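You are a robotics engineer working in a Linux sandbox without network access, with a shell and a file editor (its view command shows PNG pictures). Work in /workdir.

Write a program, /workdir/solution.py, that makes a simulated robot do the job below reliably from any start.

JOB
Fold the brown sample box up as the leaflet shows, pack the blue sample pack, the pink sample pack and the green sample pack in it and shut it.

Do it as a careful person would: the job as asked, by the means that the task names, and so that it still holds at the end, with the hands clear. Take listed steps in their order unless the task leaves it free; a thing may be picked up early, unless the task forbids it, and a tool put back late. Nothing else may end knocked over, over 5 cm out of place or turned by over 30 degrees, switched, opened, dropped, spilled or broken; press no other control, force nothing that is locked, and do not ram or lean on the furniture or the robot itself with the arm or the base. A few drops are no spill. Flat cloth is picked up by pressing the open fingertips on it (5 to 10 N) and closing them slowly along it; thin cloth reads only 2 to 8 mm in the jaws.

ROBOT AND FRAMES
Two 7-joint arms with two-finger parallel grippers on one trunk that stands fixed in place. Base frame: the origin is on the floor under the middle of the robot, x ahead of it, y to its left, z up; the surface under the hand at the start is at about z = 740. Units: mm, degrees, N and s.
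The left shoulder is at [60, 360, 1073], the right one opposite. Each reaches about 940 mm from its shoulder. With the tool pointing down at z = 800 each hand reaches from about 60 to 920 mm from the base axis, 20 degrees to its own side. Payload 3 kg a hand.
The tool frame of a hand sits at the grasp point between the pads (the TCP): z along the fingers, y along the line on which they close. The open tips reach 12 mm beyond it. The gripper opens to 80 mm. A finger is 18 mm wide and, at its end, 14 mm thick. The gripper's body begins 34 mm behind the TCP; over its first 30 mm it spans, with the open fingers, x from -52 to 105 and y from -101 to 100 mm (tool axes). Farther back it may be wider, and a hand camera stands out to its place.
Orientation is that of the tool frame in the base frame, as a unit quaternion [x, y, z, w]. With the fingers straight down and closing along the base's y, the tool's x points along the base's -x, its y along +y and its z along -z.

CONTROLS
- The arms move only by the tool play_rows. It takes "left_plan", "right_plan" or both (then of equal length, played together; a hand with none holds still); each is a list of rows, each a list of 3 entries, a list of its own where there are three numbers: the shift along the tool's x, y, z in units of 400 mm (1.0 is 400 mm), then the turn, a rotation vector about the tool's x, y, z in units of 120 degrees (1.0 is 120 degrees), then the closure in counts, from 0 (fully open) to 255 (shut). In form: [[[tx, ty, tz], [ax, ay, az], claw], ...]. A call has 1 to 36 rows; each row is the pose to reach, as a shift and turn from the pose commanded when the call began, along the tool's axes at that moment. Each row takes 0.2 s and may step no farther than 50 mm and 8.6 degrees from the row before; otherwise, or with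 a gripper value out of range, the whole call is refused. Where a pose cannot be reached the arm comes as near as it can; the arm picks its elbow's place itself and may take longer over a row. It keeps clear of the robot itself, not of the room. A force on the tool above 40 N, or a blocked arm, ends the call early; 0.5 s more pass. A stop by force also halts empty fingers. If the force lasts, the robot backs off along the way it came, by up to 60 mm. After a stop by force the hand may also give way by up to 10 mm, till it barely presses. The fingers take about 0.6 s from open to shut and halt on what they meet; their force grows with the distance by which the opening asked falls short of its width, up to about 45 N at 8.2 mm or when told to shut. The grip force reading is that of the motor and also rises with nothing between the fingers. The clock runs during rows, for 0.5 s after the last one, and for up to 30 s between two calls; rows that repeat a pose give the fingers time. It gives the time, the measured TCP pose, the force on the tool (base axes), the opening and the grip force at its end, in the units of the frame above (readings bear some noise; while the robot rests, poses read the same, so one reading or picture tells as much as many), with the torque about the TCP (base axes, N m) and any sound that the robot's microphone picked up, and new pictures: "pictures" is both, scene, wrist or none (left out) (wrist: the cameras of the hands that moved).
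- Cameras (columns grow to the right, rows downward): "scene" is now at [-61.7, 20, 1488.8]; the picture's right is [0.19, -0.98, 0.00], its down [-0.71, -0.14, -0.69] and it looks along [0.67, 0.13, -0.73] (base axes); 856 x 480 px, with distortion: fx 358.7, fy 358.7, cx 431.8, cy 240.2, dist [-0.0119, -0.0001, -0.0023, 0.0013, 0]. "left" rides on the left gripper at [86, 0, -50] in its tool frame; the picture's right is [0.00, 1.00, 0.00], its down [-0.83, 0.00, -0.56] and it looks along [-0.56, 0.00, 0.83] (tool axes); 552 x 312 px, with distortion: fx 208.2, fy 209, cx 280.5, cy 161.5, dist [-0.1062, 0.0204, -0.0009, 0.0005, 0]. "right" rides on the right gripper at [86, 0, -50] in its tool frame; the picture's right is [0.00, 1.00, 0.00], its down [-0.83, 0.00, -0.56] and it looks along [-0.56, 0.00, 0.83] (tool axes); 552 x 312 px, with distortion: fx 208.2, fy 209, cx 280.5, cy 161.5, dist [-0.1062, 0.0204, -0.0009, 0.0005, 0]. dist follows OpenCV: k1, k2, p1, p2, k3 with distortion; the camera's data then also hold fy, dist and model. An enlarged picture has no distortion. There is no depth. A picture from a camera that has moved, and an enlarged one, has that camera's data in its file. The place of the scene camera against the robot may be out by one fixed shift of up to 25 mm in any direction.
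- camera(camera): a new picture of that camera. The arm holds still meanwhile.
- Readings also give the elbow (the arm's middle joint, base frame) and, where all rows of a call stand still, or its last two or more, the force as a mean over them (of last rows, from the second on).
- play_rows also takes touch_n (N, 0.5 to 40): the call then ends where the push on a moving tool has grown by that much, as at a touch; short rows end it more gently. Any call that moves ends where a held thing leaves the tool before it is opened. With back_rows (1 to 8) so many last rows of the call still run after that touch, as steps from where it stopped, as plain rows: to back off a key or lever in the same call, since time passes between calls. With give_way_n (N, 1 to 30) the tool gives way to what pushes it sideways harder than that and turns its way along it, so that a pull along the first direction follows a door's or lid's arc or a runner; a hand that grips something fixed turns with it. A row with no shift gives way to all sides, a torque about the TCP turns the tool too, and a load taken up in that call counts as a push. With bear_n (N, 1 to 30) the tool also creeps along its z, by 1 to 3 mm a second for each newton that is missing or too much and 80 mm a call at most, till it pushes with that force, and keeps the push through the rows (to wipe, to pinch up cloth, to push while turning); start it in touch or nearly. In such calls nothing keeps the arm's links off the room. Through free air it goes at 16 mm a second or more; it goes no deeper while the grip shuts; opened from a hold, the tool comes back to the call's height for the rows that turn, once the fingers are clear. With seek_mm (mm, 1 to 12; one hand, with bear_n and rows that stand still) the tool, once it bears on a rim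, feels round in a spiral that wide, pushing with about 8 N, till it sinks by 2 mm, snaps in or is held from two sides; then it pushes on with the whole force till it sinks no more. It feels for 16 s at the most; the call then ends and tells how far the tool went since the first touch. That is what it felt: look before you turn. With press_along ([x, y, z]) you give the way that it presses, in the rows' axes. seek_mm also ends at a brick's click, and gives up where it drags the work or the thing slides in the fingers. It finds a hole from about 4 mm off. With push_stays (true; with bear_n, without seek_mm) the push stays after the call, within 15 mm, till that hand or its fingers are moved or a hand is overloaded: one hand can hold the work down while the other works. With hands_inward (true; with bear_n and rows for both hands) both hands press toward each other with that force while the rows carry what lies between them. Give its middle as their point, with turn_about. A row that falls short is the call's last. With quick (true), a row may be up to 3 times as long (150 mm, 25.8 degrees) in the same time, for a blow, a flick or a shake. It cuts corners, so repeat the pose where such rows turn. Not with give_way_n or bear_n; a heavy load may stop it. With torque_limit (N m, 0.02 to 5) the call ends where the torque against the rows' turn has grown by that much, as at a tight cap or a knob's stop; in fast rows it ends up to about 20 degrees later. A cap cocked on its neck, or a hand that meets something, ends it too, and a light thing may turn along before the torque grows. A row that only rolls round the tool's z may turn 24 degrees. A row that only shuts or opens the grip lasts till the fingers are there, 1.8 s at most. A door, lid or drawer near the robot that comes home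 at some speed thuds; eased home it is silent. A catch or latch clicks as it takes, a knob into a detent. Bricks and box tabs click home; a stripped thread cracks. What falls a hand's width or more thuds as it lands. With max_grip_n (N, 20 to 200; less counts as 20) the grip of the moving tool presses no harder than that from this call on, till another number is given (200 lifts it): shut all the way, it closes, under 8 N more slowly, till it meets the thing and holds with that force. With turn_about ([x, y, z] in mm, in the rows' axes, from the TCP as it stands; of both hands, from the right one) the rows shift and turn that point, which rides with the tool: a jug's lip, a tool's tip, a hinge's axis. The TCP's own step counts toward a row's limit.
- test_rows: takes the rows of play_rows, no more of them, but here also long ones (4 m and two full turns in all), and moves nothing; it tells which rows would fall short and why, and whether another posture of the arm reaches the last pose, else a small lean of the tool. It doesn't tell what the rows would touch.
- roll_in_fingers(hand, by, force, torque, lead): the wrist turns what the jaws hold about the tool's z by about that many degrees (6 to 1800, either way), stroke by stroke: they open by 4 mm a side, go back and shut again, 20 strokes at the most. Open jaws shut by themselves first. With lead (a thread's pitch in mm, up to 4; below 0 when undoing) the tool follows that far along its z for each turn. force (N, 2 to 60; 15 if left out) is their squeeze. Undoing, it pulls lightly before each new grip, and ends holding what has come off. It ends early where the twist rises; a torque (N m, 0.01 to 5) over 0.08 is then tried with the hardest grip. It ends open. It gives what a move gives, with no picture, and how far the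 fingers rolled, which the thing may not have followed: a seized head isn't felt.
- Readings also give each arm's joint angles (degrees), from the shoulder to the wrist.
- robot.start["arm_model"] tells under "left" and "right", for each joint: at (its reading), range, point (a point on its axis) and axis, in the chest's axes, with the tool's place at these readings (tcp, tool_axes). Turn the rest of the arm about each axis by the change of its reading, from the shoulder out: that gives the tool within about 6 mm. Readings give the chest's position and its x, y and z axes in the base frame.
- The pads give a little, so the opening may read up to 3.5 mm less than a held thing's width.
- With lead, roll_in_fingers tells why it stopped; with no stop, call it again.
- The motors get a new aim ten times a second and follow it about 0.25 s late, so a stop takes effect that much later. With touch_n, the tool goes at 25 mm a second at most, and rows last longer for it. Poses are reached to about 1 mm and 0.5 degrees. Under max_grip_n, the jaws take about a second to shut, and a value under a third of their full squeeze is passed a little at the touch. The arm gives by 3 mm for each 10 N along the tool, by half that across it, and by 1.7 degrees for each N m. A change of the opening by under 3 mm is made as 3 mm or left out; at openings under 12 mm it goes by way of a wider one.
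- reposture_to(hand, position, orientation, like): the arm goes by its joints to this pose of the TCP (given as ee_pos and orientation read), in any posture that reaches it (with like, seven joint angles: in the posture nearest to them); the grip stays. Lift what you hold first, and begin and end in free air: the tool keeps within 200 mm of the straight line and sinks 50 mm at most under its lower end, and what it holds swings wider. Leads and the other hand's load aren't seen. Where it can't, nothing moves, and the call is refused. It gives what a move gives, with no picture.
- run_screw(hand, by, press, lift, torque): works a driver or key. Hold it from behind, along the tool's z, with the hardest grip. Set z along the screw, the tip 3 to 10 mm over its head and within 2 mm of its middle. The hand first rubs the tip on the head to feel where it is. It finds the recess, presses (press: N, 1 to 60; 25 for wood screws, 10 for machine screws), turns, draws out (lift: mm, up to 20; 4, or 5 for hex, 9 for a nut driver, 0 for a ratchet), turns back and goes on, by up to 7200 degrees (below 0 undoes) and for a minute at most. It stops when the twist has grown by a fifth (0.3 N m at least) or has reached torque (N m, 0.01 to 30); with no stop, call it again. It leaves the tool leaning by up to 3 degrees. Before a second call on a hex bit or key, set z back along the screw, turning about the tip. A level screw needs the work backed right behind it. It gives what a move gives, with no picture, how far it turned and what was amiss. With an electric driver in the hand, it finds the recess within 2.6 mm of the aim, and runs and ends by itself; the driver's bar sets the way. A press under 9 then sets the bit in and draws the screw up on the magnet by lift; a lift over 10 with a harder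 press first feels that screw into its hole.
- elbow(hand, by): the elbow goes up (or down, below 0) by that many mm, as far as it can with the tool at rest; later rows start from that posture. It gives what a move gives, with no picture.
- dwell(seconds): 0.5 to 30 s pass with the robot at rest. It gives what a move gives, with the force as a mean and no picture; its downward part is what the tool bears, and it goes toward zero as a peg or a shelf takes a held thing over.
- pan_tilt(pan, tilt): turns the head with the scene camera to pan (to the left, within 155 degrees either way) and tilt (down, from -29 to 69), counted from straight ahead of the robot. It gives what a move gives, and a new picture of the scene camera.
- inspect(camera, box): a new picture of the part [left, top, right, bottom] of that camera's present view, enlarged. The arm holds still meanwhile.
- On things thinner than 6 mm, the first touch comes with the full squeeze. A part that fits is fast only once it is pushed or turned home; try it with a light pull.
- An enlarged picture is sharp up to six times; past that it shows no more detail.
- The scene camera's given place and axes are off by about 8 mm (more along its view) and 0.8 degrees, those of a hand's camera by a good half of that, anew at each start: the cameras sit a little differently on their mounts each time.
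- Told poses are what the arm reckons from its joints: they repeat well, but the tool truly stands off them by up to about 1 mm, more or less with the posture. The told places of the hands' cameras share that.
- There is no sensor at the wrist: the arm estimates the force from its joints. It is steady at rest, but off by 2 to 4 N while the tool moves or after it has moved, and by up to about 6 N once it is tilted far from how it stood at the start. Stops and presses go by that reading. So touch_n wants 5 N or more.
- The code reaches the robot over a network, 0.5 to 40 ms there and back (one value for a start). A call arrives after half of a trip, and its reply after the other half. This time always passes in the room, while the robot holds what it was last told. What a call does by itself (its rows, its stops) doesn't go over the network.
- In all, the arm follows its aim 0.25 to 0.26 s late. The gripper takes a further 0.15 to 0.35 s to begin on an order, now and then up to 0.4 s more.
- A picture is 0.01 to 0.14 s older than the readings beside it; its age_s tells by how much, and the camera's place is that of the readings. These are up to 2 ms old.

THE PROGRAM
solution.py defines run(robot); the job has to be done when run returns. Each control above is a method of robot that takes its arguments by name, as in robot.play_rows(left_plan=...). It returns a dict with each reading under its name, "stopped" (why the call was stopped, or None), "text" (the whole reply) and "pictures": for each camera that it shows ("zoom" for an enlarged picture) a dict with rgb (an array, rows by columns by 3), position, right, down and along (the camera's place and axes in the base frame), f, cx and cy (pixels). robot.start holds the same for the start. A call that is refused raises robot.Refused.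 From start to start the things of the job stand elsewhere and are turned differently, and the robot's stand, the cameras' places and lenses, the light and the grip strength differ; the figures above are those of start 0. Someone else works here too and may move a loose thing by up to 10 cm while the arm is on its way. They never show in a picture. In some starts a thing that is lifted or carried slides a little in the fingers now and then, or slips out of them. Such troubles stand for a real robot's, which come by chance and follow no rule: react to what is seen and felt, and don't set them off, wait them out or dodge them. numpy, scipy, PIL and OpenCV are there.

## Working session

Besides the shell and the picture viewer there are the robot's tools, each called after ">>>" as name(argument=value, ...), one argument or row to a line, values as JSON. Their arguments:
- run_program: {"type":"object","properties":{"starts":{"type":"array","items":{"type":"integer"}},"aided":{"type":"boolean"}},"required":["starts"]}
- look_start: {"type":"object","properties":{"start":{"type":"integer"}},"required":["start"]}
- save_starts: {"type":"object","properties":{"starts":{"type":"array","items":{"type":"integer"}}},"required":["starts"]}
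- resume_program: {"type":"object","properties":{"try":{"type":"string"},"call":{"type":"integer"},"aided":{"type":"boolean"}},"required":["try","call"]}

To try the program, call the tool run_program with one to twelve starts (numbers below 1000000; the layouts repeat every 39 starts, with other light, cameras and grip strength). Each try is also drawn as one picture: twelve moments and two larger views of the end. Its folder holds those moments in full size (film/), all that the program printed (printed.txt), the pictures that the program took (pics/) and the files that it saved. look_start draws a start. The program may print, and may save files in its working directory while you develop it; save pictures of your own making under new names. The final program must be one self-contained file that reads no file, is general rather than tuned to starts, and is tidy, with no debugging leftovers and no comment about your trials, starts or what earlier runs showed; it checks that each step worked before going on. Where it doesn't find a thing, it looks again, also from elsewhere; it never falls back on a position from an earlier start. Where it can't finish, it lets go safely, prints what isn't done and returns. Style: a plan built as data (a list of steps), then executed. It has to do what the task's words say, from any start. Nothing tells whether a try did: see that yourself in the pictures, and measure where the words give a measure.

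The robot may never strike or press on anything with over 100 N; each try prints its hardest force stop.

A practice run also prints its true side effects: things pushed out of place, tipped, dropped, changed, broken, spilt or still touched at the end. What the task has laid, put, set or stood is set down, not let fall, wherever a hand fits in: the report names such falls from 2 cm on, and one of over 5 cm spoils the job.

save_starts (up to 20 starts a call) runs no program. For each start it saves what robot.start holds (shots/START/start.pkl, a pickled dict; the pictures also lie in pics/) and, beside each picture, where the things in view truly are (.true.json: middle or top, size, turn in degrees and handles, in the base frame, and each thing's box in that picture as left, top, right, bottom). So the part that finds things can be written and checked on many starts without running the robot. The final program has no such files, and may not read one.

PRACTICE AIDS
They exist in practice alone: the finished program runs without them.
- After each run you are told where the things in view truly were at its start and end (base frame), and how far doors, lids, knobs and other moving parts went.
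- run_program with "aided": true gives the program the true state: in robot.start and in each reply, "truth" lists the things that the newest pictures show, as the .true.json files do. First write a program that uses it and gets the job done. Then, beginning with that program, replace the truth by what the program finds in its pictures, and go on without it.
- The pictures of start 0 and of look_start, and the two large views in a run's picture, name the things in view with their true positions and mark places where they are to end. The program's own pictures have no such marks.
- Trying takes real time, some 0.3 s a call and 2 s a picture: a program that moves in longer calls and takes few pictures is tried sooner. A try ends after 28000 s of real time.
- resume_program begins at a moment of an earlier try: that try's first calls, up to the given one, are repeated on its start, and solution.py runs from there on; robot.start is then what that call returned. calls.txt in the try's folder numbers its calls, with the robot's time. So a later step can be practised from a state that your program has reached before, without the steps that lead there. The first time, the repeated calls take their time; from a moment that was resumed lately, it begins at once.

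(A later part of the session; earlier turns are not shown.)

```bash
cd /workdir && sed -n 1380,1760p solution.py
```

```text
        arms.go('left', pinch(0, 30), step=15)
        arms.grip('left', 0)
        arms.holder, self.wall_seated = 'left', False
        arms.go('left', pinch(10, 0, 1))
        arms.go('right', finger(8, 36, 10), step=10)
        # The finger draws back as it lifts: pushed edgewise, the lid would buckle at its own crease.
        course = ((11, 35, 10), (14, 31, 6), (17, 27, 3), (20, 23, 0))
        arms.move({'left': [pinch(tip, 0, tip / 10) for _, _, tip in course],
                   'right': [finger(*c) for c in course]}, step=8)
        arms.go('right', *[finger(a, np.interp(a, (20, 50), (23, 16))) for a in sweep(25, 93, 5)], step=20)
        arms.wait(3)
        arms.go('right', *[finger(a, 16) for a in sweep(88, 25, 9)], finger(25, 16).moved(aside), step=30)
        arms.grip('left', 30)
        arms.go('left', pinch(0, 30, 60))

    def level_tray(self):
        """Takes the tipped tray by its front wall and sets it down."""
        def pinch(tip, gap, up=0):
            point = vec(END_Y, 0) + (END_Y + EAR_Y) * heading(180 - tip) + (28 + up) * heading(90 - tip)
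            return across(self.eyes.box, point, tip, gap, -1)

        arms, tip = self.arms, self.eyes.angles['floor']
        self.approach({'left': pinch(tip, 36, 40)})
        arms.go('left', pinch(tip, 36), step=15)
        arms.grip('left', 0)
        arms.go('left', *[pinch(a, 0) for a in sweep(tip, 6, 4)])
        arms.feel('left', pinch(0, 0, -8), 6)
        arms.grip('left', 30)
        arms.go('left', pinch(0, 30, 60))

    # ---- packing

    def obstacles(self, colour, height):
        """The panels and the other packs that rise more than so far over this pack's underside."""
        eyes = self.eyes
        bodies = solids(placed_panels(eyes.box, eyes.angles))
        bodies += [pack.corners() for c, pack in eyes.packs.items() if c != colour]
        return [body for body in bodies if body[:, 2].max() > TABLE + eyes.packs[colour].underside + height]

    def room_for_jaws(self, colour, shift=0):
        """Further up, where the walls can meet them, the fingers are thicker than at their tips."""
        jaws = jaws_round(self.eyes.packs[colour]) + shift
        return min([np.inf] + [clearance(jaws, body) - thicker for height, thicker in ((GRIP_HEIGHT, 0), (35, 12))
                               for body in self.obstacles(colour, height)])

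    def drag_pack(self, colour, shift):
        """A fingertip rests lightly on the pack and takes it along; the hand leans where it has to."""
        arms, pack = self.arms, self.eyes.packs[colour]
        camera, lean, angle = (-1, 0), (0, 0), 0
        if not in_upright_reach(pack.origin):
            too_far = np.sign(reach('left', pack.origin) - np.mean(UPRIGHT_REACH))
            lean = unit(SHOULDER['left'] - pack.origin[:2]) * too_far
            camera, angle = -lean, 35
        touch = pressing(Frame(pack.x, pack.y, 0), 6 * unit(shift)[:2], camera, lean, angle, pack.underside + PACK[2])
        arms.travel({'left': touch.raised(10)})
        if not arms.feel('left', touch.raised(-4), 5):
            raise Trouble(f'the {colour} pack is not where it was seen')
        arms.go('left', arms.aim['left'].raised(-1.5))
        arms.go('left', arms.aim['left'].moved(shift), step=5)
        arms.go('left', arms.aim['left'].raised(10), step=4)
        arms.go('left', arms.aim['left'].raised(50))

    def make_way(self, colour):
        """Lays aside the nearest loose pack that can be gripped where it is."""
        packs = self.eyes.packs
        loose = [c for c in COLOURS if c != colour and self.off_the_tray(c)
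                 and in_upright_reach(packs[c].origin) and self.room_for_jaws(c) > 0]
        if not loose:
            raise Trouble(f'the {colour} pack is hemmed in')
        self.lay_aside(min(loose, key=lambda c: packs[c].distance(packs[colour])))

    def draw_clear(self, colour):
        """Drags the pack by the shortest free way to where an upright hand has room to grip it."""
        def shifts(step, turn_by):
            around = (vec(*heading(a), 0) * way for way in range(15, 300, step) for a in range(0, 360, turn_by))
            return [shift for shift in around if self.eyes.on_table(pack.origin + shift, 45)]

        def free(a, b, margin):
            swept = np.concatenate([footprint(pack) + a + (b - a) * share for share in (0.2, 1)])
            return all(clearance(swept, body) > min(room, margin) - 1 for body, room in bodies)

        pack = self.eyes.packs[colour]
        bodies = [(body, clearance(footprint(pack), body)) for body in self.obstacles(colour, 1)]
        goals = [shift for shift in shifts(10, 10)
                 if in_upright_reach(pack.origin + shift, 30) and self.room_for_jaws(colour, shift) > 4]
        straight = (goal for goal in goals if free(0, goal, 4))
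        corners = (shift for shift in shifts(30, 15)[::-1]
                   if reach('left', pack.origin + shift) < reach('left', pack.origin) and free(0, shift, 10)
                   and any(free(shift, goal, 10) for goal in goals[::3]))
        shift = next(chain(straight, corners), None)
        if shift is None:
            self.make_way(colour)
        else:
            self.drag_pack(colour, shift)
        self.arms.park()
        self.eyes.look()

    def hover_over(self, colour):
        """Comes down over the pack, and follows it if it is moved meanwhile."""
        pack, height = self.eyes.packs[colour], 70
        for _ in range(6):
            self.arms.travel({'left': grasp(pack, 60).raised(height)}, 0)
            last, pack = pack, self.eyes.pack_below('left', colour)
            steady = pack.distance(last) < (15 if height == 70 else 5)
            if steady and height < 70:
                return pack
            height = 45 if steady else 70
        raise Trouble(f'the {colour} pack does not keep still')

    def pick(self, colour):
        for _ in range(3):
            if not in_upright_reach(self.eyes.packs[colour].origin):
                self.draw_clear(colour)
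        arms, pack = self.arms, self.hover_over(colour)
        if self.room_for_jaws(colour) < -1:
            self.draw_clear(colour)
            pack = self.hover_over(colour)
        pose = grasp(pack, np.clip(50 + 2 * self.room_for_jaws(colour), 48, 62))
        arms.go('left', pose.raised(45), pose.raised(18), step=20)
        if arms.feel('left', pose, 8):
            raise Trouble(f'the fingers met something beside the {colour} pack')
        arms.grip('left', 0, max_grip_n=25)
        self.check_grip(colour)

    def check_grip(self, colour):
        if abs(self.arms.width('left') - PACK[1]) > 6:
            raise Trouble(f'the {colour} pack is not in the fingers')

    def carry(self, goal, sag):
        """Takes the held pack to above goal, just over the other packs and, near the box, over its walls."""
        def at(pose, height):
            return pose._replace(p=vec(*pose.p[:2], TABLE + sag + height + GRIP_HEIGHT + TIP))

        tray = self.eyes.box.to_base([(x, y, 0) for x in (-140, 140) for y in (-85, 320)])
        poses = self.arms.crossing('left', goal, goal.p[2], 16)
        heights = [np.interp(clearance(pose.p[None], tray), (62, 100), (WALL + 10, PACK[2] + 8)) for pose in poses]
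        self.arms.go('left', *map(at, poses, heights), at(goal, min(heights[-1], WALL + 1)))

    def lower(self, colour, place):
        """Brings the held pack down at place; tells whether it got there.  One that leant is pressed level."""
        arms, pose, sag = self.arms, grasp(place, 0), self.eyes.packs[colour].underside
        self.carry(pose, sag)
        self.check_grip(colour)
        held = self.eyes.pack_in_hand('left', colour)
        pose = pose.moved(-pose.R[:, 0] * (pose.R[:, 0] @ (held.origin - arms.measured('left').p)))
        arms.go('left', pose._replace(p=vec(*pose.p[:2], arms.aim['left'].p[2])))
        arms.feel('left', pose.raised(-2), 7)
        if sag > 2 * CARD and (arms.measured('left').p - pose.p)[2] > 5:
            arms.feel('left', pose.raised(-2), 14)
        return (arms.measured('left').p - pose.p)[2] < 14

    def put(self, colour, place):
        """Sets the held pack down at place or, if something is in the way there, back where it was."""
        arms, arrived = self.arms, self.lower(colour, place)
        if not arrived:
            self.lower(colour, self.eyes.packs[colour])
        arms.grip('left', PACK[1] + 4.5, max_grip_n=200)
        arms.go('left', arms.aim['left'].raised(25), step=8)
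        arms.go('left', arms.aim['left'].raised(45))
        if not arrived:
            raise Trouble(f'the {colour} pack met something on its way down')

    def pack(self, colour, x):
        self.pick(colour)
        box = self.eyes.box
        self.put(colour, Pack(*box.to_base((x, 4, 0))[:2], box.yaw + 90, CARD))

    def push_packs_over(self):
        """Slides the first two packs toward the far side, which leaves room for the third."""
        def finger(x):
            return box.tool(vec(x + HALF_PAD, y, 9), -UP, vec(1, 0, 0))

        box = self.eyes.box
        x, y, _ = self.place_of('pink')
        self.approach({'left': finger(x + PACK[1] / 2 + 7).raised(55)})
        if self.arms.feel('left', finger(x + PACK[1] / 2 + 7), 8):
            raise Trouble('the fingers met something beside the pink pack')
        self.arms.go('left', finger(2), step=5)
        self.arms.go('left', finger(9), finger(9).raised(70), step=20)

    def packs_under_the_wings(self):
        return [colour for colour in COLOURS if abs(self.place_of(colour)[0]) > 56]

    def centre_pack(self):
        colour = max(COLOURS, key=lambda c: abs(self.place_of(c)[0]))
        x = self.place_of(colour)[0]
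        self.drag_pack(colour, self.eyes.box.R @ vec(np.sign(x) * 48 - x, 0, 0))

    # ---- shutting

    def shut_lid(self):
        """The right hand swings the lid over while the left one guides the flap in."""
        def push(wall, lid, lean, along):
            return poking(box, on_lid(wall, lid, along), lean, -1, 1 if wall + lid < 180 - lean else -1)

        def straddle(lid, gap=60):
            """One finger behind the back wall, the other one on the lid."""
            behind = vec(END_Y + 1, 39)
            offset, along = on_lid(90, lid, 0) - behind, heading(90 + lid)
            reach_on = -offset @ along + np.sqrt((offset @ along) ** 2 - offset @ offset + gap ** 2)
            chord = offset + reach_on * along
            return across(box, behind + chord / 2, np.degrees(np.arctan2(chord[1], -chord[0])), gap, -1)

        def spread(along, lean, gap):
            """The leading finger keeps the lid bent over while the other one passes above the crease."""
            return across(box, on_lid(90, 48, along) + (FINGER + gap / 2) * heading(-lean), lean, gap, -1)

        def guide(lid, flap, out=CARD / 2):
            return poking(box, on_flap(lid, flap, 23, out), -20, 1, -1)

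        arms, box, wall, bent = self.arms, self.eyes.box, self.eyes.angles['back wall'], self.eyes.angles['lid']
        if bent < 30:
            swing = [push(a, 0, 40, 130) for a in sweep(max(wall - 18, 5), 90, 10)]
            swing += [push(90, lid, 45, 130 - lid) for lid in (10, 20, 30)]
        else:
            # A lid that is bent already is pushed low down, or its wings would catch on the ears.
            swing = [push(a, bent + 6, 46, 32) for a in sweep(wall, 90, 8)]
        hold = poking(box, (-83, 51), -40, 1, -0.6)
        self.approach({'left': hold.raised(8), 'right': swing[0].moved(box.R @ vec(0, 40, 0))}, 220)
        self.hold_down('left', hold.raised(1), 10)
        arms.go('right', *swing, push(90, 45, 45, 85), step=25)
        arms.go('right', across(box, on_lid(90, 45, 75), 45, 0, -1))
        course = ((89, 36, 30), (89, 28, 60), (80, 28, 76), (66, 28, 76), (66, 38, 76), (66, 45, 70))
        arms.go('right', *[spread(*c) for c in course], straddle(50), step=10)
        arms.go('left', hold.raised(10), poking(box, (-130, 75), -40, 1, -1), poking(box, (-130, 190), -20, 1, -1))
        arms.go('left', guide(50, 55, 20), guide(50, 62), step=20)
        course = ((55, 75), (62, 88), (68, 99), (74, 100), (79, 99))
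        arms.move({'left': [guide(*c) for c in course], 'right': [straddle(c[0]) for c in course]}, step=6)
        arms.go('right', straddle(82), straddle(85), step=4)
        arms.go('left', poking(box, (-120, 90), -20, 1, -1))
        arms.go('right', *[straddle(lid) for lid in (90, 93, 96)], step=4)
        arms.park('left')
        off = straddle(92)
        arms.go('right', off.moved(-off.R[:, 2] * 8), off.moved(-off.R[:, 2] * 80), step=8)

    # ---- checks

    def folded(self, least, *names):
        return all(self.eyes.angles[name] >= least for name in names)

    def is_shut(self):
        return self.eyes.angles['back wall'] + self.eyes.angles['lid'] > 175

    def place_of(self, colour):
        return self.eyes.box.to_local(self.eyes.packs[colour].origin)

    def off_the_tray(self, colour):
        return clearance(footprint(self.eyes.packs[colour]), footprint(self.eyes.box, 2 * SIDE_X, 2 * END_Y)) > 12

    def packed(self, colour, most):
        """The pack lies square in the tray, on the near side of those packed before it and short of x = most."""
        least = max([-75] + [self.place_of(c)[0] + PACK[1] - 7 for c in COLOURS[:COLOURS.index(colour)]])
        (x, y, _), askew = self.place_of(colour), wrap(self.eyes.packs[colour].yaw - self.eyes.box.yaw - 90, 180)
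        return least < x < most and abs(y - 4) < 17 and abs(askew) < 12


# --------------------------------------------------------------------------------- the plan

# A step is done when its check holds; act(attempt) is tried until then, at most tries times.  Its
# shapes are angles at which it may leave panels; those that all of them name are measured after it.
# Its needs are steps that set right whatever has been disturbed since.
Step = namedtuple('Step', 'what act check shapes tries needs', defaults=[(), 4, ()])

LATCHED = {'front wall': 90, 'wall top': 87, 'inner wall': 93, 'near side': 89, 'far side': 89,
           'near front ear': 90, 'far front ear': 90}
RESTING = [{'floor': 0, 'back wall': 35}, {'floor': 32, 'back wall': 0}]    # on its floor, or on its lid
PART_ROLLED = [{'front wall': 50, 'wall top': 41, 'inner wall': bend} for bend in (0, 63)]
LID_SHAPES = [{'back wall': wall, 'lid': lid, 'flap': flap}
              for wall, lid, flap in ((88, 93, 87), (48, 40, 58), (46, 22, 54))]


def make_plan(job):
    eyes = job.eyes

    def fold(what, act, names, usual, least):
        return Step(what, act, partial(job.folded, least, *names), [dict.fromkeys(names, usual)], 5)

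    def crease(name, top, usual, least, dwell=4):
        def act(attempt):
            job.crease(name, top + min(4 * attempt, 11) * (eyes.angles[name] > 0.8 * usual), dwell, attempt)
        return fold(f'fold the {name} up', act, [name], usual, least)._replace(tries=12)

    def lid_crease(name, top, usual, least, dwell=4):
        return crease(name, top, usual, least, dwell)._replace(shapes=[{**rest, name: usual} for rest in RESTING])

    def pack(colour, x, most, *needs):
        aside = Step(f'take the {colour} pack out again', lambda k: job.lay_aside(colour),
                     partial(job.off_the_tray, colour))
        return Step(f'pack the {colour} pack', lambda k: job.pack(colour, x), partial(job.packed, colour, most),
                    tries=8, needs=(aside, *needs))

    def clear(margin):
        return Step('clear the packs off the work place', lambda k: job.clear_packs(),
                    lambda: not job.packs_in_the_way(margin), tries=10)

    def slide(what, route, distance, angle):
        return Step(what, lambda k: job.slide_box(route()), lambda: eyes.box.near(route()[-1], distance, angle),
                    needs=(level,))

    def needing(needs, *steps):
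        return [step._replace(needs=(*needs, *step.needs)) for step in steps]

    first, second = (panel(side * facing_side(eyes.box), 'side') for side in (1, -1))
    front_ears, back_ears = ([panel(side, f'{end} ear') for side in (1, -1)] for end in ('front', 'back'))
    level = Step('set the tray down', lambda k: job.level_tray(), lambda: not job.folded(10, 'floor'), RESTING)
    blue = pack('blue', -36, -29)
    room = Step('make room for the green pack', lambda k: job.push_packs_over(), lambda: job.place_of('pink')[0] < -14)
    nearer = Step('bring the blank within reach', lambda k: job.drag_blank(), job.first_side_in_reach, tries=6)
    return [
        clear(8),
        *needing([clear(0), nearer], crease(first, 142, 78, 70)),
        *needing([clear(0)], slide('lay the blank square', job.blank_route, 10, 2.5)),
        *needing(
            [clear(-5), slide('put the blank back', job.blank_route, 30, 6)],
            crease(second, 142, 78, 70),
            fold('fold the front ears in', lambda k: job.fold_ears(-1, 68), front_ears, 78, 68),
            fold('fold the back ears in', lambda k: job.fold_ears(1, 60), back_ears, 78, 60),
            fold('lift the front wall', job.lift_front_wall, ['front wall'], 21, 14),
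            Step('roll the inner wall over', lambda k: job.roll_front_wall(), partial(job.folded, 80, 'front wall'),
                 [LATCHED, *PART_ROLLED]),
            Step('click the tabs in', lambda k: job.seat_front_wall(), lambda: job.arms.clicks >= 2, tries=2),
            fold('press the back ears in', lambda k: job.press_back_ears(84), back_ears, 88, 84),
            fold('raise the back wall', lambda k: job.raise_back_wall(), ['back wall'], 36, 25),
            lid_crease('near wing', 161, 89, 84),
            lid_crease('far wing', 160, 89, 84),
            lid_crease('flap', 102, 54, 45, 0.5)),
        level,
        slide('set the tray well on the table', lambda: [job.berth], 15, 4),
        *needing(
            [slide('put the tray back', lambda: [job.berth], 30, 6)],
            Step('press the tabs home', lambda k: job.seat_front_wall(), lambda: job.wall_seated),
            blue,
            pack('pink', 26, 40, blue),
            room,
            pack('green', 42, 75, room),
            Step('leave room for the wings', lambda k: job.centre_pack(), lambda: not job.packs_under_the_wings()),
            Step('shut the lid', lambda k: job.shut_lid(), job.is_shut, LID_SHAPES, 6)),
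    ]


def carry_out(job, step):
    for attempt in range(step.tries):
        if step.check():
            return True
        for need in step.needs:
            carry_out(job, need)
        try:
            step.act(attempt)
            job.arms.park()
            job.trouble = ''
        except Trouble as trouble:
            job.trouble = str(trouble)
            print(f'{step.what}: {trouble}')
            job.arms.let_go()
        job.eyes.look(step.shapes)
    return step.check()


def run(robot):
    job = Job(robot)
    try:
        job.look_round()
    except Trouble as trouble:
        print(f'Nothing is done: {trouble}')
        job.withdraw()
        return
    plan = make_plan(job)
    try:
        while plan and carry_out(job, plan[0]):
            plan.pop(0)
    except Trouble as trouble:
        print(trouble)
        job.withdraw()
    if plan:
        print('Not done:', '; '.join(step.what for step in plan))
```

>>> run_program(
  starts=[4069,4070,4072,4073,4074,4075,4076,4077,4078,4079,4080,4081],
)

```text
start 4069: the program ran to its end; ended at 764 s after 399 calls; force stops 1, the hardest at 40 N; side effects: none; picture: runs/136_start4069/film.png
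truly, at the start (base frame, mm): brown sample box middle [579.0, -84.0, 741.0], turned -157.0 degrees; blue sample pack middle [512.0, 269.0, 749.0], turned 145.0 degrees; brown sample box inside top [579.0, -86.0, 743.0], turned -157.0 degrees; pink sample pack middle [672.0, 154.0, 749.0], turned 31.0 degrees; green sample pack middle [683.0, 275.0, 749.0], turned -28.0 degrees; brown sample box back wall middle [621.0, -181.0, 741.0], turned to -0.0 degrees (shut 90.0, open 0.0); brown sample box right back ear middle [515.0, -227.0, 741.0], turned to 0.0 degrees (shut 90.0, open 0.0); brown sample box left back ear middle [726.0, -135.0, 741.0], turned to 0.0 degrees (shut 90.0, open 0.0); brown sample box right side middle [472.0, -130.0, 741.0], turned to 0.0 degrees (shut 90.0, open 0.0); brown sample box left side middle [685.0, -38.0, 741.0], turned to 0.0 degrees (shut 90.0, open 0.0); brown sample box lid middle [661.0, -273.0, 741.0], turned to 0.0 degrees (shut 90.0, open 0.0); brown sample box front wall middle [536.0, 13.0, 741.0], turned to -0.0 degrees (shut 90.0, open 0.0); brown sample box right lid wing middle [565.0, -318.0, 741.0], turned to 0.0 degrees (shut 90.0, open 0.0); brown sample box left lid wing middle [759.0, -234.0, 741.0], turned to 0.0 degrees (shut 90.0, open 0.0); brown sample box wall top middle [525.0, 38.0, 741.0], turned to -0.0 degrees (shut 90.0, open 0.0); brown sample box right front ear middle [430.0, -32.0, 741.0], turned to -0.0 degrees (shut 90.0, open 0.0)
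truly, at the end (base frame, mm): brown sample box middle [534.0, -45.0, 741.0], turned 178.0 degrees; blue sample pack middle [585.0, -50.0, 752.0], turned 86.0 degrees; pink sample pack middle [545.0, -49.0, 752.0], turned 86.0 degrees; green sample pack middle [492.0, -44.0, 752.0], turned -94.0 degrees; brown sample box back wall middle [531.0, -127.0, 766.0], turned to 87.6 degrees (shut 90.0, open 0.0); brown sample box right back ear middle [466.0, -121.0, 766.0], turned to 89.4 degrees (shut 90.0, open 0.0); brown sample box left back ear middle [595.0, -126.0, 766.0], turned to 89.4 degrees (shut 90.0, open 0.0)
truly, parts that move: brown sample box back wall turns from 90 (shut) to 0 (open) degrees: -0 at the start, -0.1 to 90.5 on the way, 87.6 at the end; brown sample box right back ear turns from 90 (shut) to 0 (open) degrees: 0 at the start, -5.4 to 168.1 on the way, 89.4 at the end; brown sample box left back ear turns from 90 (shut) to 0 (open) degrees: 0 at the start, -6.6 to 162.7 on the way, 89.4 at the end; brown sample box right side turns from 90 (shut) to 0 (open) degrees: 0 at the start, 0 to 137.1 on the way, 89.6 at the end; brown sample box left side turns from 90 (shut) to 0 (open) degrees: 0 at the start, 0 to 137.7 on the way, 89.6 at the end; brown sample box lid turns from 90 (shut) to 0 (open) degrees: 0 at the start, -1.1 to 94.8 on the way, 94.8 at the end; brown sample box front wall turns from 90 (shut) to 0 (open) degrees: -0 at the start, -0.5 to 90.7 on the way, 89.4 at the end; brown sample box right lid wing turns from 90 (shut) to 0 (open) degrees: 0 at the start, 0 to 154.9 on the way, 89 at the end
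fold the near side up: stopped in row 3 (left hand): the force on the tool passed its limit at 40 N (the readings are from after the stop); the commanded pose is now the measured one

start 4070: the program ran to its end; ended at 792 s after 425 calls; force stops 0; side effects: none; picture: runs/136_start4070/film.png
truly, at the start (base frame, mm): brown sample box middle [647.0, -249.0, 741.0], turned -150.0 degrees; blue sample pack middle [610.0, 35.0, 749.0], turned -66.0 degrees; brown sample box inside top [647.0, -250.0, 743.0], turned -150.0 degrees; pink sample pack middle [507.0, 4.0, 749.0], turned -113.0 degrees; green sample pack middle [763.0, 69.0, 749.0], turned -140.0 degrees; brown sample box right side middle [547.0, -307.0, 741.0], turned to 0.0 degrees (shut 90.0, open 0.0); brown sample box right back ear middle [600.0, -398.0, 741.0], turned to 0.0 degrees (shut 90.0, open 0.0); brown sample box right front ear middle [493.0, -214.0, 741.0], turned to -0.0 degrees (shut 90.0, open 0.0); brown sample box back wall middle [700.0, -340.0, 741.0], turned to -0.0 degrees (shut 90.0, open 0.0); brown sample box front wall middle [593.0, -157.0, 741.0], turned to -0.0 degrees (shut 90.0, open 0.0); brown sample box wall top middle [579.0, -134.0, 741.0], turned to -0.0 degrees (shut 90.0, open 0.0); brown sample box inner wall middle [566.0, -111.0, 741.0], turned to 0.0 degrees (shut 90.0, open 0.0); brown sample box left side middle [746.0, -190.0, 741.0], turned to 0.0 degrees (shut 90.0, open 0.0); brown sample box right lid wing middle [661.0, -483.0, 741.0], turned to 0.0 degrees (shut 90.0, open 0.0); brown sample box lid middle [751.0, -427.0, 741.0], turned to 0.0 degrees (shut 90.0, open 0.0); brown sample box left back ear middle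 [799.0, -281.0, 741.0], turned to 0.0 degrees (shut 90.0, open 0.0)
truly, at the end (base frame, mm): brown sample box middle [577.0, -36.0, 741.0], turned 178.0 degrees; blue sample pack middle [629.0, -40.0, 752.0], turned -92.0 degrees; pink sample pack middle [589.0, -39.0, 752.0], turned -92.0 degrees; green sample pack middle [537.0, -36.0, 752.0], turned -92.0 degrees; brown sample box right back ear middle [511.0, -112.0, 766.0], turned to 89.4 degrees (shut 90.0, open 0.0); brown sample box back wall middle [575.0, -118.0, 766.0], turned to 87.6 degrees (shut 90.0, open 0.0)
truly, parts that move: brown sample box right side turns from 90 (shut) to 0 (open) degrees: 0 at the start, 0 to 137.9 on the way, 89.6 at the end; brown sample box right back ear turns from 90 (shut) to 0 (open) degrees: 0 at the start, -7 to 164.6 on the way, 89.4 at the end; brown sample box right front ear turns from 90 (shut) to 0 (open) degrees: -0 at the start, -7 to 136.3 on the way, 89.6 at the end; brown sample box back wall turns from 90 (shut) to 0 (open) degrees: -0 at the start, -1.2 to 90.5 on the way, 87.6 at the end; brown sample box front wall turns from 90 (shut) to 0 (open) degrees: -0 at the start, -0.9 to 90.6 on the way, 89.4 at the end; brown sample box wall top turns from 90 (shut) to 0 (open) degrees: -0 at the start, -0.4 to 87.7 on the way, 87.3 at the end; brown sample box inner wall turns from 90 (shut) to 0 (open) degrees: 0 at the start, 0 to 109.2 on the way, 91.8 at the end; brown sample box left side turns from 90 (shut) to 0 (open) degrees: 0 at the start, 0 to 137.9 on the way, 89.6 at the end

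start 4072: the program ran to its end; ended at 759 s after 397 calls; force stops 2, the hardest at 40 N; side effects: none; picture: runs/136_start4072/film.png
truly, at the start (base frame, mm): brown sample box middle [552.0, -36.0, 741.0], turned -165.0 degrees; blue sample pack middle [769.0, 324.0, 749.0], turned 145.0 degrees; brown sample box inside top [553.0, -38.0, 743.0], turned -165.0 degrees; pink sample pack middle [573.0, 260.0, 749.0], turned -120.0 degrees; green sample pack middle [710.0, 202.0, 749.0], turned 154.0 degrees; brown sample box back wall middle [579.0, -138.0, 741.0], turned to -0.0 degrees (shut 90.0, open 0.0); brown sample box right back ear middle [468.0, -168.0, 741.0], turned to 0.0 degrees (shut 90.0, open 0.0); brown sample box inner wall middle [511.0, 118.0, 741.0], turned to 0.0 degrees (shut 90.0, open 0.0); brown sample box lid middle [605.0, -236.0, 741.0], turned to 0.0 degrees (shut 90.0, open 0.0); brown sample box right lid wing middle [504.0, -266.0, 741.0], turned to 0.0 degrees (shut 90.0, open 0.0); brown sample box right side middle [440.0, -66.0, 741.0], turned to 0.0 degrees (shut 90.0, open 0.0); brown sample box wall top middle [518.0, 92.0, 741.0], turned to -0.0 degrees (shut 90.0, open 0.0); brown sample box left back ear middle [691.0, -108.0, 741.0], turned to 0.0 degrees (shut 90.0, open 0.0); brown sample box front wall middle [525.0, 66.0, 741.0], turned to -0.0 degrees (shut 90.0, open 0.0); brown sample box left lid wing middle [708.0, -211.0, 741.0], turned to 0.0 degrees (shut 90.0, open 0.0); brown sample box left front ear middle [636.0, 97.0, 741.0], turned to -0.0 degrees (shut 90.0, open 0.0)
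truly, at the end (base frame, mm): brown sample box middle [578.0, -42.0, 741.0], turned 177.0 degrees; blue sample pack middle [629.0, -49.0, 752.0], turned 86.0 degrees; brown sample box inside top [578.0, -44.0, 743.0], turned 177.0 degrees; pink sample pack middle [588.0, -49.0, 752.0], turned -94.0 degrees; green sample pack middle [537.0, -45.0, 752.0], turned 88.0 degrees; brown sample box right back ear middle [510.0, -118.0, 766.0], turned to 89.6 degrees (shut 90.0, open 0.0); brown sample box back wall middle [574.0, -124.0, 766.0], turned to 90.0 degrees (shut 90.0, open 0.0); brown sample box left back ear middle [639.0, -124.0, 766.0], turned to 89.6 degrees (shut 90.0, open 0.0)
truly, parts that move: brown sample box back wall turns from 90 (shut) to 0 (open) degrees: -0 at the start, -0.2 to 90.5 on the way, 90 at the end; brown sample box right back ear turns from 90 (shut) to 0 (open) degrees: 0 at the start, -4.5 to 165.9 on the way, 89.6 at the end; brown sample box inner wall turns from 90 (shut) to 0 (open) degrees: 0 at the start, 0 to 111.3 on the way, 89.7 at the end; brown sample box lid turns from 90 (shut) to 0 (open) degrees: 0 at the start, -1.1 to 92.5 on the way, 92.5 at the end; brown sample box right lid wing turns from 90 (shut) to 0 (open) degrees: 0 at the start, 0 to 154.1 on the way, 89 at the end; brown sample box right side turns from 90 (shut) to 0 (open) degrees: 0 at the start, 0 to 136.7 on the way, 89.4 at the end; brown sample box wall top turns from 90 (shut) to 0 (open) degrees: -0 at the start, -0.4 to 89.9 on the way, 89.5 at the end; brown sample box left back ear turns from 90 (shut) to 0 (open) degrees: 0 at the start, -7.2 to 165.5 on the way, 89.6 at the end
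fold the near side up: stopped in row 2 (left hand): the force on the tool passed its limit at 40 N (the readings are from after the stop); the commanded pose is now the measured one
fold the near side up: stopped in row 2 (left hand): the force on the tool passed its limit at 40 N (the readings are from after the stop); the commanded pose is now the measured one

start 4073: the program ran to its end; ended at 748 s after 396 calls; force stops 0; side effects: none; picture: runs/136_start4073/film.png
truly, at the start (base frame, mm): brown sample box middle [671.0, -124.0, 741.0], turned 168.0 degrees; blue sample pack middle [536.0, 157.0, 749.0], turned -141.0 degrees; brown sample box inside top [670.0, -126.0, 743.0], turned 168.0 degrees; pink sample pack middle [648.0, 268.0, 749.0], turned -115.0 degrees; green sample pack middle [759.0, 234.0, 749.0], turned 143.0 degrees; brown sample box back wall middle [648.0, -227.0, 741.0], turned to -0.0 degrees (shut 90.0, open 0.0); brown sample box right back ear middle [535.0, -202.0, 741.0], turned to 0.0 degrees (shut 90.0, open 0.0); brown sample box lid middle [626.0, -326.0, 741.0], turned to 0.0 degrees (shut 90.0, open 0.0); brown sample box right side middle [558.0, -99.0, 741.0], turned to 0.0 degrees (shut 90.0, open 0.0); brown sample box right lid wing middle [523.0, -306.0, 741.0], turned to 0.0 degrees (shut 90.0, open 0.0); brown sample box left back ear middle [761.0, -252.0, 741.0], turned to 0.0 degrees (shut 90.0, open 0.0); brown sample box left side middle [784.0, -149.0, 741.0], turned to 0.0 degrees (shut 90.0, open 0.0); brown sample box left lid wing middle [729.0, -351.0, 741.0], turned to 0.0 degrees (shut 90.0, open 0.0); brown sample box front wall middle [693.0, -21.0, 741.0], turned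 to -0.0 degrees (shut 90.0, open 0.0); brown sample box lid flap middle [606.0, -419.0, 741.0], turned to 0.0 degrees (shut 90.0, open 0.0); brown sample box right front ear middle [581.0, 6.0, 741.0], turned to -0.0 degrees (shut 90.0, open 0.0)
truly, at the end (base frame, mm): brown sample box middle [572.0, -40.0, 741.0], turned 179.0 degrees; blue sample pack middle [622.0, -43.0, 752.0], turned -91.0 degrees; pink sample pack middle [582.0, -42.0, 752.0], turned -91.0 degrees; green sample pack middle [534.0, -41.0, 752.0], turned 89.0 degrees; brown sample box right back ear middle [507.0, -117.0, 766.0], turned to 89.4 degrees (shut 90.0, open 0.0); brown sample box back wall middle [571.0, -122.0, 766.0], turned to 87.5 degrees (shut 90.0, open 0.0); brown sample box left back ear middle [636.0, -119.0, 766.0], turned to 89.4 degrees (shut 90.0, open 0.0)
truly, parts that move: brown sample box back wall turns from 90 (shut) to 0 (open) degrees: -0 at the start, -0.7 to 90.5 on the way, 87.5 at the end; brown sample box right back ear turns from 90 (shut) to 0 (open) degrees: 0 at the start, -4.3 to 160.7 on the way, 89.4 at the end; brown sample box lid turns from 90 (shut) to 0 (open) degrees: 0 at the start, -1.1 to 94.9 on the way, 94.9 at the end; brown sample box right side turns from 90 (shut) to 0 (open) degrees: 0 at the start, 0 to 136.6 on the way, 89.6 at the end; brown sample box right lid wing turns from 90 (shut) to 0 (open) degrees: 0 at the start, 0 to 157.9 on the way, 90.8 at the end; brown sample box left back ear turns from 90 (shut) to 0 (open) degrees: 0 at the start, -8.2 to 168.8 on the way, 89.4 at the end; brown sample box left side turns from 90 (shut) to 0 (open) degrees: 0 at the start, 0 to 138.5 on the way, 89.6 at the end; brown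 sample box left lid wing turns from 90 (shut) to 0 (open) degrees: 0 at the start, 0 to 159.7 on the way, 91.7 at the end

start 4074: the program ran to its end; ended at 774 s after 411 calls; force stops 0; side effects: none; picture: runs/136_start4074/film.png
truly, at the start (base frame, mm): brown sample box middle [587.0, -94.0, 741.0], turned -161.0 degrees; blue sample pack middle [536.0, 229.0, 749.0], turned -158.0 degrees; brown sample box inside top [587.0, -96.0, 743.0], turned -161.0 degrees; pink sample pack middle [783.0, 51.0, 749.0], turned 95.0 degrees; green sample pack middle [785.0, 236.0, 749.0], turned -65.0 degrees; brown sample box back wall middle [622.0, -194.0, 741.0], turned to -0.0 degrees (shut 90.0, open 0.0); brown sample box left back ear middle [731.0, -156.0, 741.0], turned to 0.0 degrees (shut 90.0, open 0.0); brown sample box left side middle [696.0, -56.0, 741.0], turned to 0.0 degrees (shut 90.0, open 0.0); brown sample box lid middle [655.0, -289.0, 741.0], turned to 0.0 degrees (shut 90.0, open 0.0); brown sample box left lid wing middle [756.0, -257.0, 741.0], turned to 0.0 degrees (shut 90.0, open 0.0); brown sample box right back ear middle [513.0, -232.0, 741.0], turned to 0.0 degrees (shut 90.0, open 0.0); brown sample box right side middle [478.0, -133.0, 741.0], turned to 0.0 degrees (shut 90.0, open 0.0); brown sample box right lid wing middle [556.0, -327.0, 741.0], turned to 0.0 degrees (shut 90.0, open 0.0); brown sample box front wall middle [552.0, 5.0, 741.0], turned to -0.0 degrees (shut 90.0, open 0.0); brown sample box left front ear middle [660.0, 45.0, 741.0], turned to -0.0 degrees (shut 90.0, open 0.0); brown sample box lid flap middle [687.0, -380.0, 741.0], turned to 0.0 degrees (shut 90.0, open 0.0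)
truly, at the end (base frame, mm): brown sample box middle [577.0, -32.0, 741.0], turned -180.0 degrees; blue sample pack middle [629.0, -34.0, 752.0], turned -91.0 degrees; brown sample box inside top [577.0, -34.0, 743.0], turned -180.0 degrees; pink sample pack middle [588.0, -37.0, 752.0], turned 89.0 degrees; green sample pack middle [536.0, -31.0, 752.0], turned -90.0 degrees; brown sample box right back ear middle [512.0, -111.0, 766.0], turned to 89.5 degrees (shut 90.0, open 0.0); brown sample box back wall middle [577.0, -115.0, 766.0], turned to 88.3 degrees (shut 90.0, open 0.0)
truly, parts that move: brown sample box back wall turns from 90 (shut) to 0 (open) degrees: -0 at the start, -1.3 to 90.5 on the way, 88.3 at the end; brown sample box left back ear turns from 90 (shut) to 0 (open) degrees: 0 at the start, -8.4 to 165.3 on the way, 89.5 at the end; brown sample box left side turns from 90 (shut) to 0 (open) degrees: 0 at the start, 0 to 138.6 on the way, 89.6 at the end; brown sample box lid turns from 90 (shut) to 0 (open) degrees: 0 at the start, -1 to 94.2 on the way, 94.2 at the end; brown sample box left lid wing turns from 90 (shut) to 0 (open) degrees: 0 at the start, 0 to 159.4 on the way, 91.7 at the end; brown sample box right back ear turns from 90 (shut) to 0 (open) degrees: 0 at the start, -7.2 to 163.6 on the way, 89.5 at the end; brown sample box right side turns from 90 (shut) to 0 (open) degrees: 0 at the start, 0 to 138 on the way, 89.6 at the end; brown sample box right lid wing turns from 90 (shut) to 0 (open) degrees: 0 at the start, 0 to 155 on the way, 89.3 at the end
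pack the pink pack: stopped in row 7 (left hand): the held thing left the tool; the commanded pose is now the measured one

start 4075: the program ran to its end; ended at 741 s after 384 calls; force stops 0; side effects: none; picture: runs/136_start4075/film.png
truly, at the start (base frame, mm): brown sample box middle [643.0, -33.0, 741.0], turned 156.0 degrees; blue sample pack middle [485.0, 199.0, 749.0], turned -94.0 degrees; brown sample box inside top [642.0, -35.0, 743.0], turned 156.0 degrees; pink sample pack middle [698.0, 289.0, 749.0], turned 44.0 degrees; green sample pack middle [598.0, 258.0, 749.0], turned 84.0 degrees; brown sample box right back ear middle [495.0, -83.0, 741.0], turned to 0.0 degrees (shut 90.0, open 0.0); brown sample box right lid wing middle [463.0, -183.0, 741.0], turned to 0.0 degrees (shut 90.0, open 0.0); brown sample box right side middle [537.0, 13.0, 741.0], turned to 0.0 degrees (shut 90.0, open 0.0); brown sample box right front ear middle [580.0, 112.0, 741.0], turned to -0.0 degrees (shut 90.0, open 0.0); brown sample box back wall middle [601.0, -130.0, 741.0], turned to -0.0 degrees (shut 90.0, open 0.0); brown sample box lid middle [561.0, -222.0, 741.0], turned to 0.0 degrees (shut 90.0, open 0.0); brown sample box lid flap middle [522.0, -310.0, 741.0], turned to 0.0 degrees (shut 90.0, open 0.0); brown sample box inner wall middle [707.0, 114.0, 741.0], turned to 0.0 degrees (shut 90.0, open 0.0)
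truly, at the end (base frame, mm): brown sample box middle [573.0, -41.0, 741.0], turned 178.0 degrees; blue sample pack middle [622.0, -45.0, 752.0], turned -92.0 degrees; pink sample pack middle [581.0, -45.0, 752.0], turned 88.0 degrees; green sample pack middle [530.0, -42.0, 752.0], turned 89.0 degrees; brown sample box right back ear middle [506.0, -118.0, 766.0], turned to 89.6 degrees (shut 90.0, open 0.0); brown sample box back wall middle [570.0, -124.0, 766.0], turned to 87.5 degrees (shut 90.0, open 0.0); brown sample box left back ear middle [635.0, -121.0, 766.0], turned to 89.6 degrees (shut 90.0, open 0.0)
truly, parts that move: brown sample box right back ear turns from 90 (shut) to 0 (open) degrees: 0 at the start, -5.3 to 169.9 on the way, 89.6 at the end; brown sample box right lid wing turns from 90 (shut) to 0 (open) degrees: 0 at the start, 0 to 157.2 on the way, 90.4 at the end; brown sample box right side turns from 90 (shut) to 0 (open) degrees: 0 at the start, 0 to 137.1 on the way, 89.6 at the end; brown sample box right front ear turns from 90 (shut) to 0 (open) degrees: -0 at the start, -5.3 to 136.8 on the way, 89.6 at the end; brown sample box back wall turns from 90 (shut) to 0 (open) degrees: -0 at the start, -0.5 to 90.5 on the way, 87.5 at the end; brown sample box lid turns from 90 (shut) to 0 (open) degrees: 0 at the start, -1.1 to 94.9 on the way, 94.9 at the end; brown sample box lid flap turns from 90 (shut) to 0 (open) degrees: 0 at the start, 0 to 104.9 on the way, 84.8 at the end; brown sample box inner wall turns from 90 (shut) to 0 (open) degrees: 0 at the start, -0.2 to 112.5 on the way, 92.8 at the end

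start 4076: the program ran to its end; ended at 842 s after 446 calls; force stops 0; side effects: none; picture: runs/136_start4076/film.png
truly, at the start (base frame, mm): brown sample box middle [722.0, -264.0, 741.0], turned 15.0 degrees; blue sample pack middle [628.0, 158.0, 749.0], turned -91.0 degrees; brown sample box inside top [722.0, -263.0, 743.0], turned 15.0 degrees; pink sample pack middle [749.0, 128.0, 749.0], turned -83.0 degrees; green sample pack middle [846.0, 184.0, 749.0], turned 140.0 degrees; brown sample box left side middle [610.0, -295.0, 741.0], turned to 0.0 degrees (shut 90.0, open 0.0); brown sample box left front ear middle [639.0, -398.0, 741.0], turned to -0.0 degrees (shut 90.0, open 0.0); brown sample box left back ear middle [583.0, -193.0, 741.0], turned to 0.0 degrees (shut 90.0, open 0.0); brown sample box front wall middle [750.0, -366.0, 741.0], turned to -0.0 degrees (shut 90.0, open 0.0); brown sample box back wall middle [694.0, -162.0, 741.0], turned to -0.0 degrees (shut 90.0, open 0.0); brown sample box wall top middle [757.0, -393.0, 741.0], turned to -0.0 degrees (shut 90.0, open 0.0); brown sample box inner wall middle [764.0, -419.0, 741.0], turned to 0.0 degrees (shut 90.0, open 0.0); brown sample box left lid wing middle [565.0, -90.0, 741.0], turned to 0.0 degrees (shut 90.0, open 0.0); brown sample box lid flap middle [643.0, 27.0, 741.0], turned to 0.0 degrees (shut 90.0, open 0.0); brown sample box lid middle [668.0, -65.0, 741.0], turned to 0.0 degrees (shut 90.0, open 0.0); brown sample box right side middle [834.0, -234.0, 741.0], turned to 0.0 degrees (shut 90.0, open 0.0)
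truly, at the end (base frame, mm): brown sample box middle [655.0, -39.0, 741.0], turned 179.0 degrees; blue sample pack middle [705.0, -48.0, 752.0], turned -92.0 degrees; pink sample pack middle [664.0, -48.0, 752.0], turned -92.0 degrees; green sample pack middle [615.0, -44.0, 752.0], turned 89.0 degrees; brown sample box right back ear middle [589.0, -116.0, 766.0], turned to 89.5 degrees (shut 90.0, open 0.0)
truly, parts that move: brown sample box left side turns from 90 (shut) to 0 (open) degrees: 0 at the start, 0 to 137.2 on the way, 89.6 at the end; brown sample box left front ear turns from 90 (shut) to 0 (open) degrees: -0 at the start, -5.4 to 134.2 on the way, 89.6 at the end; brown sample box left back ear turns from 90 (shut) to 0 (open) degrees: 0 at the start, -5.4 to 167.1 on the way, 89.5 at the end; brown sample box front wall turns from 90 (shut) to 0 (open) degrees: -0 at the start, -0.4 to 90.6 on the way, 89.4 at the end; brown sample box back wall turns from 90 (shut) to 0 (open) degrees: -0 at the start, -1.1 to 90.5 on the way, 87.5 at the end; brown sample box wall top turns from 90 (shut) to 0 (open) degrees: -0 at the start, -0.4 to 89.7 on the way, 89.6 at the end; brown sample box inner wall turns from 90 (shut) to 0 (open) degrees: 0 at the start, -0.2 to 115.3 on the way, 89.6 at the end; brown sample box left lid wing turns from 90 (shut) to 0 (open) degrees: 0 at the start, 0 to 158.6 on the way, 90.8 at the end

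start 4077: the program ran to its end; ended at 833 s after 457 calls; force stops 1, the hardest at 40 N; side effects: none; picture: runs/136_start4077/film.png
truly, at the start (base frame, mm): brown sample box middle [701.0, -260.0, 741.0], turned -169.0 degrees; blue sample pack middle [624.0, 190.0, 749.0], turned 121.0 degrees; brown sample box inside top [701.0, -261.0, 743.0], turned -169.0 degrees; pink sample pack middle [729.0, 50.0, 749.0], turned -110.0 degrees; green sample pack middle [594.0, 48.0, 749.0], turned -13.0 degrees; brown sample box right side middle [587.0, -282.0, 741.0], turned to 0.0 degrees (shut 90.0, open 0.0); brown sample box right front ear middle [567.0, -176.0, 741.0], turned to -0.0 degrees (shut 90.0, open 0.0); brown sample box right back ear middle [608.0, -385.0, 741.0], turned to 0.0 degrees (shut 90.0, open 0.0); brown sample box front wall middle [680.0, -156.0, 741.0], turned to -0.0 degrees (shut 90.0, open 0.0); brown sample box back wall middle [721.0, -363.0, 741.0], turned to -0.0 degrees (shut 90.0, open 0.0); brown sample box right lid wing middle [637.0, -485.0, 741.0], turned to 0.0 degrees (shut 90.0, open 0.0); brown sample box wall top middle [675.0, -129.0, 741.0], turned to -0.0 degrees (shut 90.0, open 0.0); brown sample box inner wall middle [670.0, -103.0, 741.0], turned to 0.0 degrees (shut 90.0, open 0.0); brown sample box lid middle [740.0, -462.0, 741.0], turned to 0.0 degrees (shut 90.0, open 0.0); brown sample box left side middle [814.0, -237.0, 741.0], turned to 0.0 degrees (shut 90.0, open 0.0); brown sample box left front ear middle [793.0, -132.0, 741.0], turned to -0.0 degrees (shut 90.0, open 0.0)
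truly, at the end (base frame, mm): brown sample box middle [608.0, -45.0, 741.0], turned 179.0 degrees; blue sample pack middle [657.0, -48.0, 752.0], turned 88.0 degrees; pink sample pack middle [617.0, -51.0, 752.0], turned -92.0 degrees; green sample pack middle [568.0, -46.0, 752.0], turned -92.0 degrees; brown sample box right back ear middle [542.0, -123.0, 766.0], turned to 89.5 degrees (shut 90.0, open 0.0); brown sample box back wall middle [606.0, -128.0, 766.0], turned to 87.8 degrees (shut 90.0, open 0.0)
truly, parts that move: brown sample box right side turns from 90 (shut) to 0 (open) degrees: 0 at the start, 0 to 136.5 on the way, 89.6 at the end; brown sample box right front ear turns from 90 (shut) to 0 (open) degrees: -0 at the start, -4.2 to 135 on the way, 89.6 at the end; brown sample box right back ear turns from 90 (shut) to 0 (open) degrees: 0 at the start, -4.1 to 162.9 on the way, 89.5 at the end; brown sample box front wall turns from 90 (shut) to 0 (open) degrees: -0 at the start, -0.6 to 90.8 on the way, 89.4 at the end; brown sample box back wall turns from 90 (shut) to 0 (open) degrees: -0 at the start, -0.3 to 90.5 on the way, 87.8 at the end; brown sample box right lid wing turns from 90 (shut) to 0 (open) degrees: 0 at the start, -1 to 157.5 on the way, 90.8 at the end; brown sample box wall top turns from 90 (shut) to 0 (open) degrees: -0 at the start, -0.5 to 89.2 on the way, 88.9 at the end; brown sample box inner wall turns from 90 (shut) to 0 (open) degrees: 0 at the start, -0.2 to 111.4 on the way, 90.2 at the end
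roll the inner wall over: stopped in row 4 (left hand): the force on the tool passed its limit at 40 N (the readings are from after the stop); the commanded pose is now the measured one
pack the pink pack: stopped in row 6 (left hand): the held thing left the tool; the commanded pose is now the measured one

start 4078: the program ran to its end; ended at 799 s after 428 calls; force stops 0; side effects: none; picture: runs/136_start4078/film.png
truly, at the start (base frame, mm): brown sample box middle [670.0, -311.0, 741.0], turned -173.0 degrees; blue sample pack middle [515.0, 137.0, 749.0], turned 160.0 degrees; brown sample box inside top [670.0, -312.0, 743.0], turned -173.0 degrees; pink sample pack middle [513.0, 7.0, 749.0], turned 173.0 degrees; green sample pack middle [762.0, 104.0, 749.0], turned 57.0 degrees; brown sample box right side middle [555.0, -326.0, 741.0], turned to 0.0 degrees (shut 90.0, open 0.0); brown sample box right back ear middle [569.0, -430.0, 741.0], turned to 0.0 degrees (shut 90.0, open 0.0); brown sample box right front ear middle [541.0, -219.0, 741.0], turned to -0.0 degrees (shut 90.0, open 0.0); brown sample box back wall middle [683.0, -416.0, 741.0], turned to -0.0 degrees (shut 90.0, open 0.0); brown sample box front wall middle [656.0, -206.0, 741.0], turned to -0.0 degrees (shut 90.0, open 0.0); brown sample box right lid wing middle [592.0, -532.0, 741.0], turned to 0.0 degrees (shut 90.0, open 0.0); brown sample box wall top middle [653.0, -179.0, 741.0], turned to -0.0 degrees (shut 90.0, open 0.0); brown sample box inner wall middle [649.0, -152.0, 741.0], turned to 0.0 degrees (shut 90.0, open 0.0); brown sample box lid middle [696.0, -515.0, 741.0], turned to 0.0 degrees (shut 90.0, open 0.0); brown sample box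 left side middle [784.0, -296.0, 741.0], turned to 0.0 degrees (shut 90.0, open 0.0); brown sample box left back ear middle [798.0, -400.0, 741.0], turned to 0.0 degrees (shut 90.0, open 0.0)
truly, at the end (base frame, mm): brown sample box middle [549.0, -38.0, 741.0], turned 180.0 degrees; blue sample pack middle [597.0, -40.0, 752.0], turned 88.0 degrees; pink sample pack middle [556.0, -41.0, 752.0], turned -92.0 degrees; green sample pack middle [504.0, -39.0, 752.0], turned 89.0 degrees; brown sample box right back ear middle [483.0, -116.0, 766.0], turned to 89.4 degrees (shut 90.0, open 0.0); brown sample box back wall middle [548.0, -121.0, 766.0], turned to 87.8 degrees (shut 90.0, open 0.0); brown sample box left back ear middle [613.0, -117.0, 766.0], turned to 89.4 degrees (shut 90.0, open 0.0)
truly, parts that move: brown sample box right side turns from 90 (shut) to 0 (open) degrees: 0 at the start, 0 to 136.5 on the way, 89.6 at the end; brown sample box right back ear turns from 90 (shut) to 0 (open) degrees: 0 at the start, -4 to 171.9 on the way, 89.4 at the end; brown sample box right front ear turns from 90 (shut) to 0 (open) degrees: -0 at the start, -4 to 137.5 on the way, 89.6 at the end; brown sample box back wall turns from 90 (shut) to 0 (open) degrees: -0 at the start, -1.5 to 90.5 on the way, 87.8 at the end; brown sample box front wall turns from 90 (shut) to 0 (open) degrees: -0 at the start, -2.3 to 90.9 on the way, 89.4 at the end; brown sample box right lid wing turns from 90 (shut) to 0 (open) degrees: 0 at the start, 0 to 156.7 on the way, 89.8 at the end; brown sample box wall top turns from 90 (shut) to 0 (open) degrees: -0 at the start, -0.4 to 88.6 on the way, 88.1 at the end; brown sample box inner wall turns from 90 (shut)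 to 0 (open) degrees: 0 at the start, 0 to 113.8 on the way, 91.1 at the end

start 4079: the program ran to its end; ended at 820 s after 440 calls; force stops 2, the hardest at 40 N; side effects: none; picture: runs/136_start4079/film.png
truly, at the start (base frame, mm): brown sample box middle [606.0, -230.0, 741.0], turned 148.0 degrees; blue sample pack middle [509.0, 83.0, 749.0], turned 91.0 degrees; brown sample box inside top [605.0, -232.0, 743.0], turned 148.0 degrees; pink sample pack middle [620.0, 51.0, 749.0], turned -121.0 degrees; green sample pack middle [854.0, 30.0, 749.0], turned 40.0 degrees; brown sample box back wall middle [551.0, -320.0, 741.0], turned to -0.0 degrees (shut 90.0, open 0.0); brown sample box lid middle [498.0, -406.0, 741.0], turned to -0.0 degrees (shut 90.0, open 0.0); brown sample box left back ear middle [650.0, -380.0, 741.0], turned to 0.0 degrees (shut 90.0, open 0.0); brown sample box right back ear middle [453.0, -260.0, 741.0], turned to 0.0 degrees (shut 90.0, open 0.0); brown sample box left lid wing middle [587.0, -464.0, 741.0], turned to 0.0 degrees (shut 90.0, open 0.0); brown sample box left side middle [705.0, -291.0, 741.0], turned to 0.0 degrees (shut 90.0, open 0.0); brown sample box right lid wing middle [407.0, -354.0, 741.0], turned to 0.0 degrees (shut 90.0, open 0.0); brown sample box right side middle [508.0, -170.0, 741.0], turned to 0.0 degrees (shut 90.0, open 0.0); brown sample box lid flap middle [448.0, -488.0, 741.0], turned to 0.0 degrees (shut 90.0, open 0.0); brown sample box front wall middle [662.0, -140.0, 741.0], turned to -0.0 degrees (shut 90.0, open 0.0); brown sample box right front ear middle [564.0, -78.0, 741.0], turned to -0.0 degrees (shut 90.0, open 0.0)
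truly, at the end (base frame, mm): brown sample box middle [573.0, -40.0, 741.0], turned 178.0 degrees; blue sample pack middle [624.0, -44.0, 752.0], turned 87.0 degrees; pink sample pack middle [583.0, -44.0, 752.0], turned -93.0 degrees; green sample pack middle [530.0, -41.0, 752.0], turned 87.0 degrees; brown sample box right back ear middle [505.0, -116.0, 766.0], turned to 89.4 degrees (shut 90.0, open 0.0); brown sample box back wall middle [570.0, -123.0, 766.0], turned to 87.6 degrees (shut 90.0, open 0.0); brown sample box left back ear middle [635.0, -121.0, 766.0], turned to 89.4 degrees (shut 90.0, open 0.0)
truly, parts that move: brown sample box back wall turns from 90 (shut) to 0 (open) degrees: -0 at the start, -1 to 90.5 on the way, 87.6 at the end; brown sample box lid turns from 90 (shut) to 0 (open) degrees: -0 at the start, -1 to 94.9 on the way, 94.9 at the end; brown sample box left back ear turns from 90 (shut) to 0 (open) degrees: 0 at the start, -7 to 162.3 on the way, 89.4 at the end; brown sample box right back ear turns from 90 (shut) to 0 (open) degrees: 0 at the start, -5.3 to 167.4 on the way, 89.4 at the end; brown sample box left lid wing turns from 90 (shut) to 0 (open) degrees: 0 at the start, 0 to 160.6 on the way, 92.3 at the end; brown sample box left side turns from 90 (shut) to 0 (open) degrees: 0 at the start, 0 to 137.9 on the way, 89.6 at the end; brown sample box right lid wing turns from 90 (shut) to 0 (open) degrees: 0 at the start, -0.1 to 157 on the way, 90 at the end; brown sample box right side turns from 90 (shut) to 0 (open) degrees: 0 at the start, 0 to 137.1 on the way, 89.6 at the end
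fold the near side up: stopped in row 2 (right hand): the force on the tool passed its limit at 40 N (the readings are from after the stop); the commanded pose is now the measured one
roll the inner wall over: stopped in row 4 (left hand): the force on the tool passed its limit at 40 N (the readings are from after the stop); the commanded pose is now the measured one

start 4080: the program ran to its end; ended at 756 s after 398 calls; force stops 0; side effects: none; picture: runs/136_start4080/film.png
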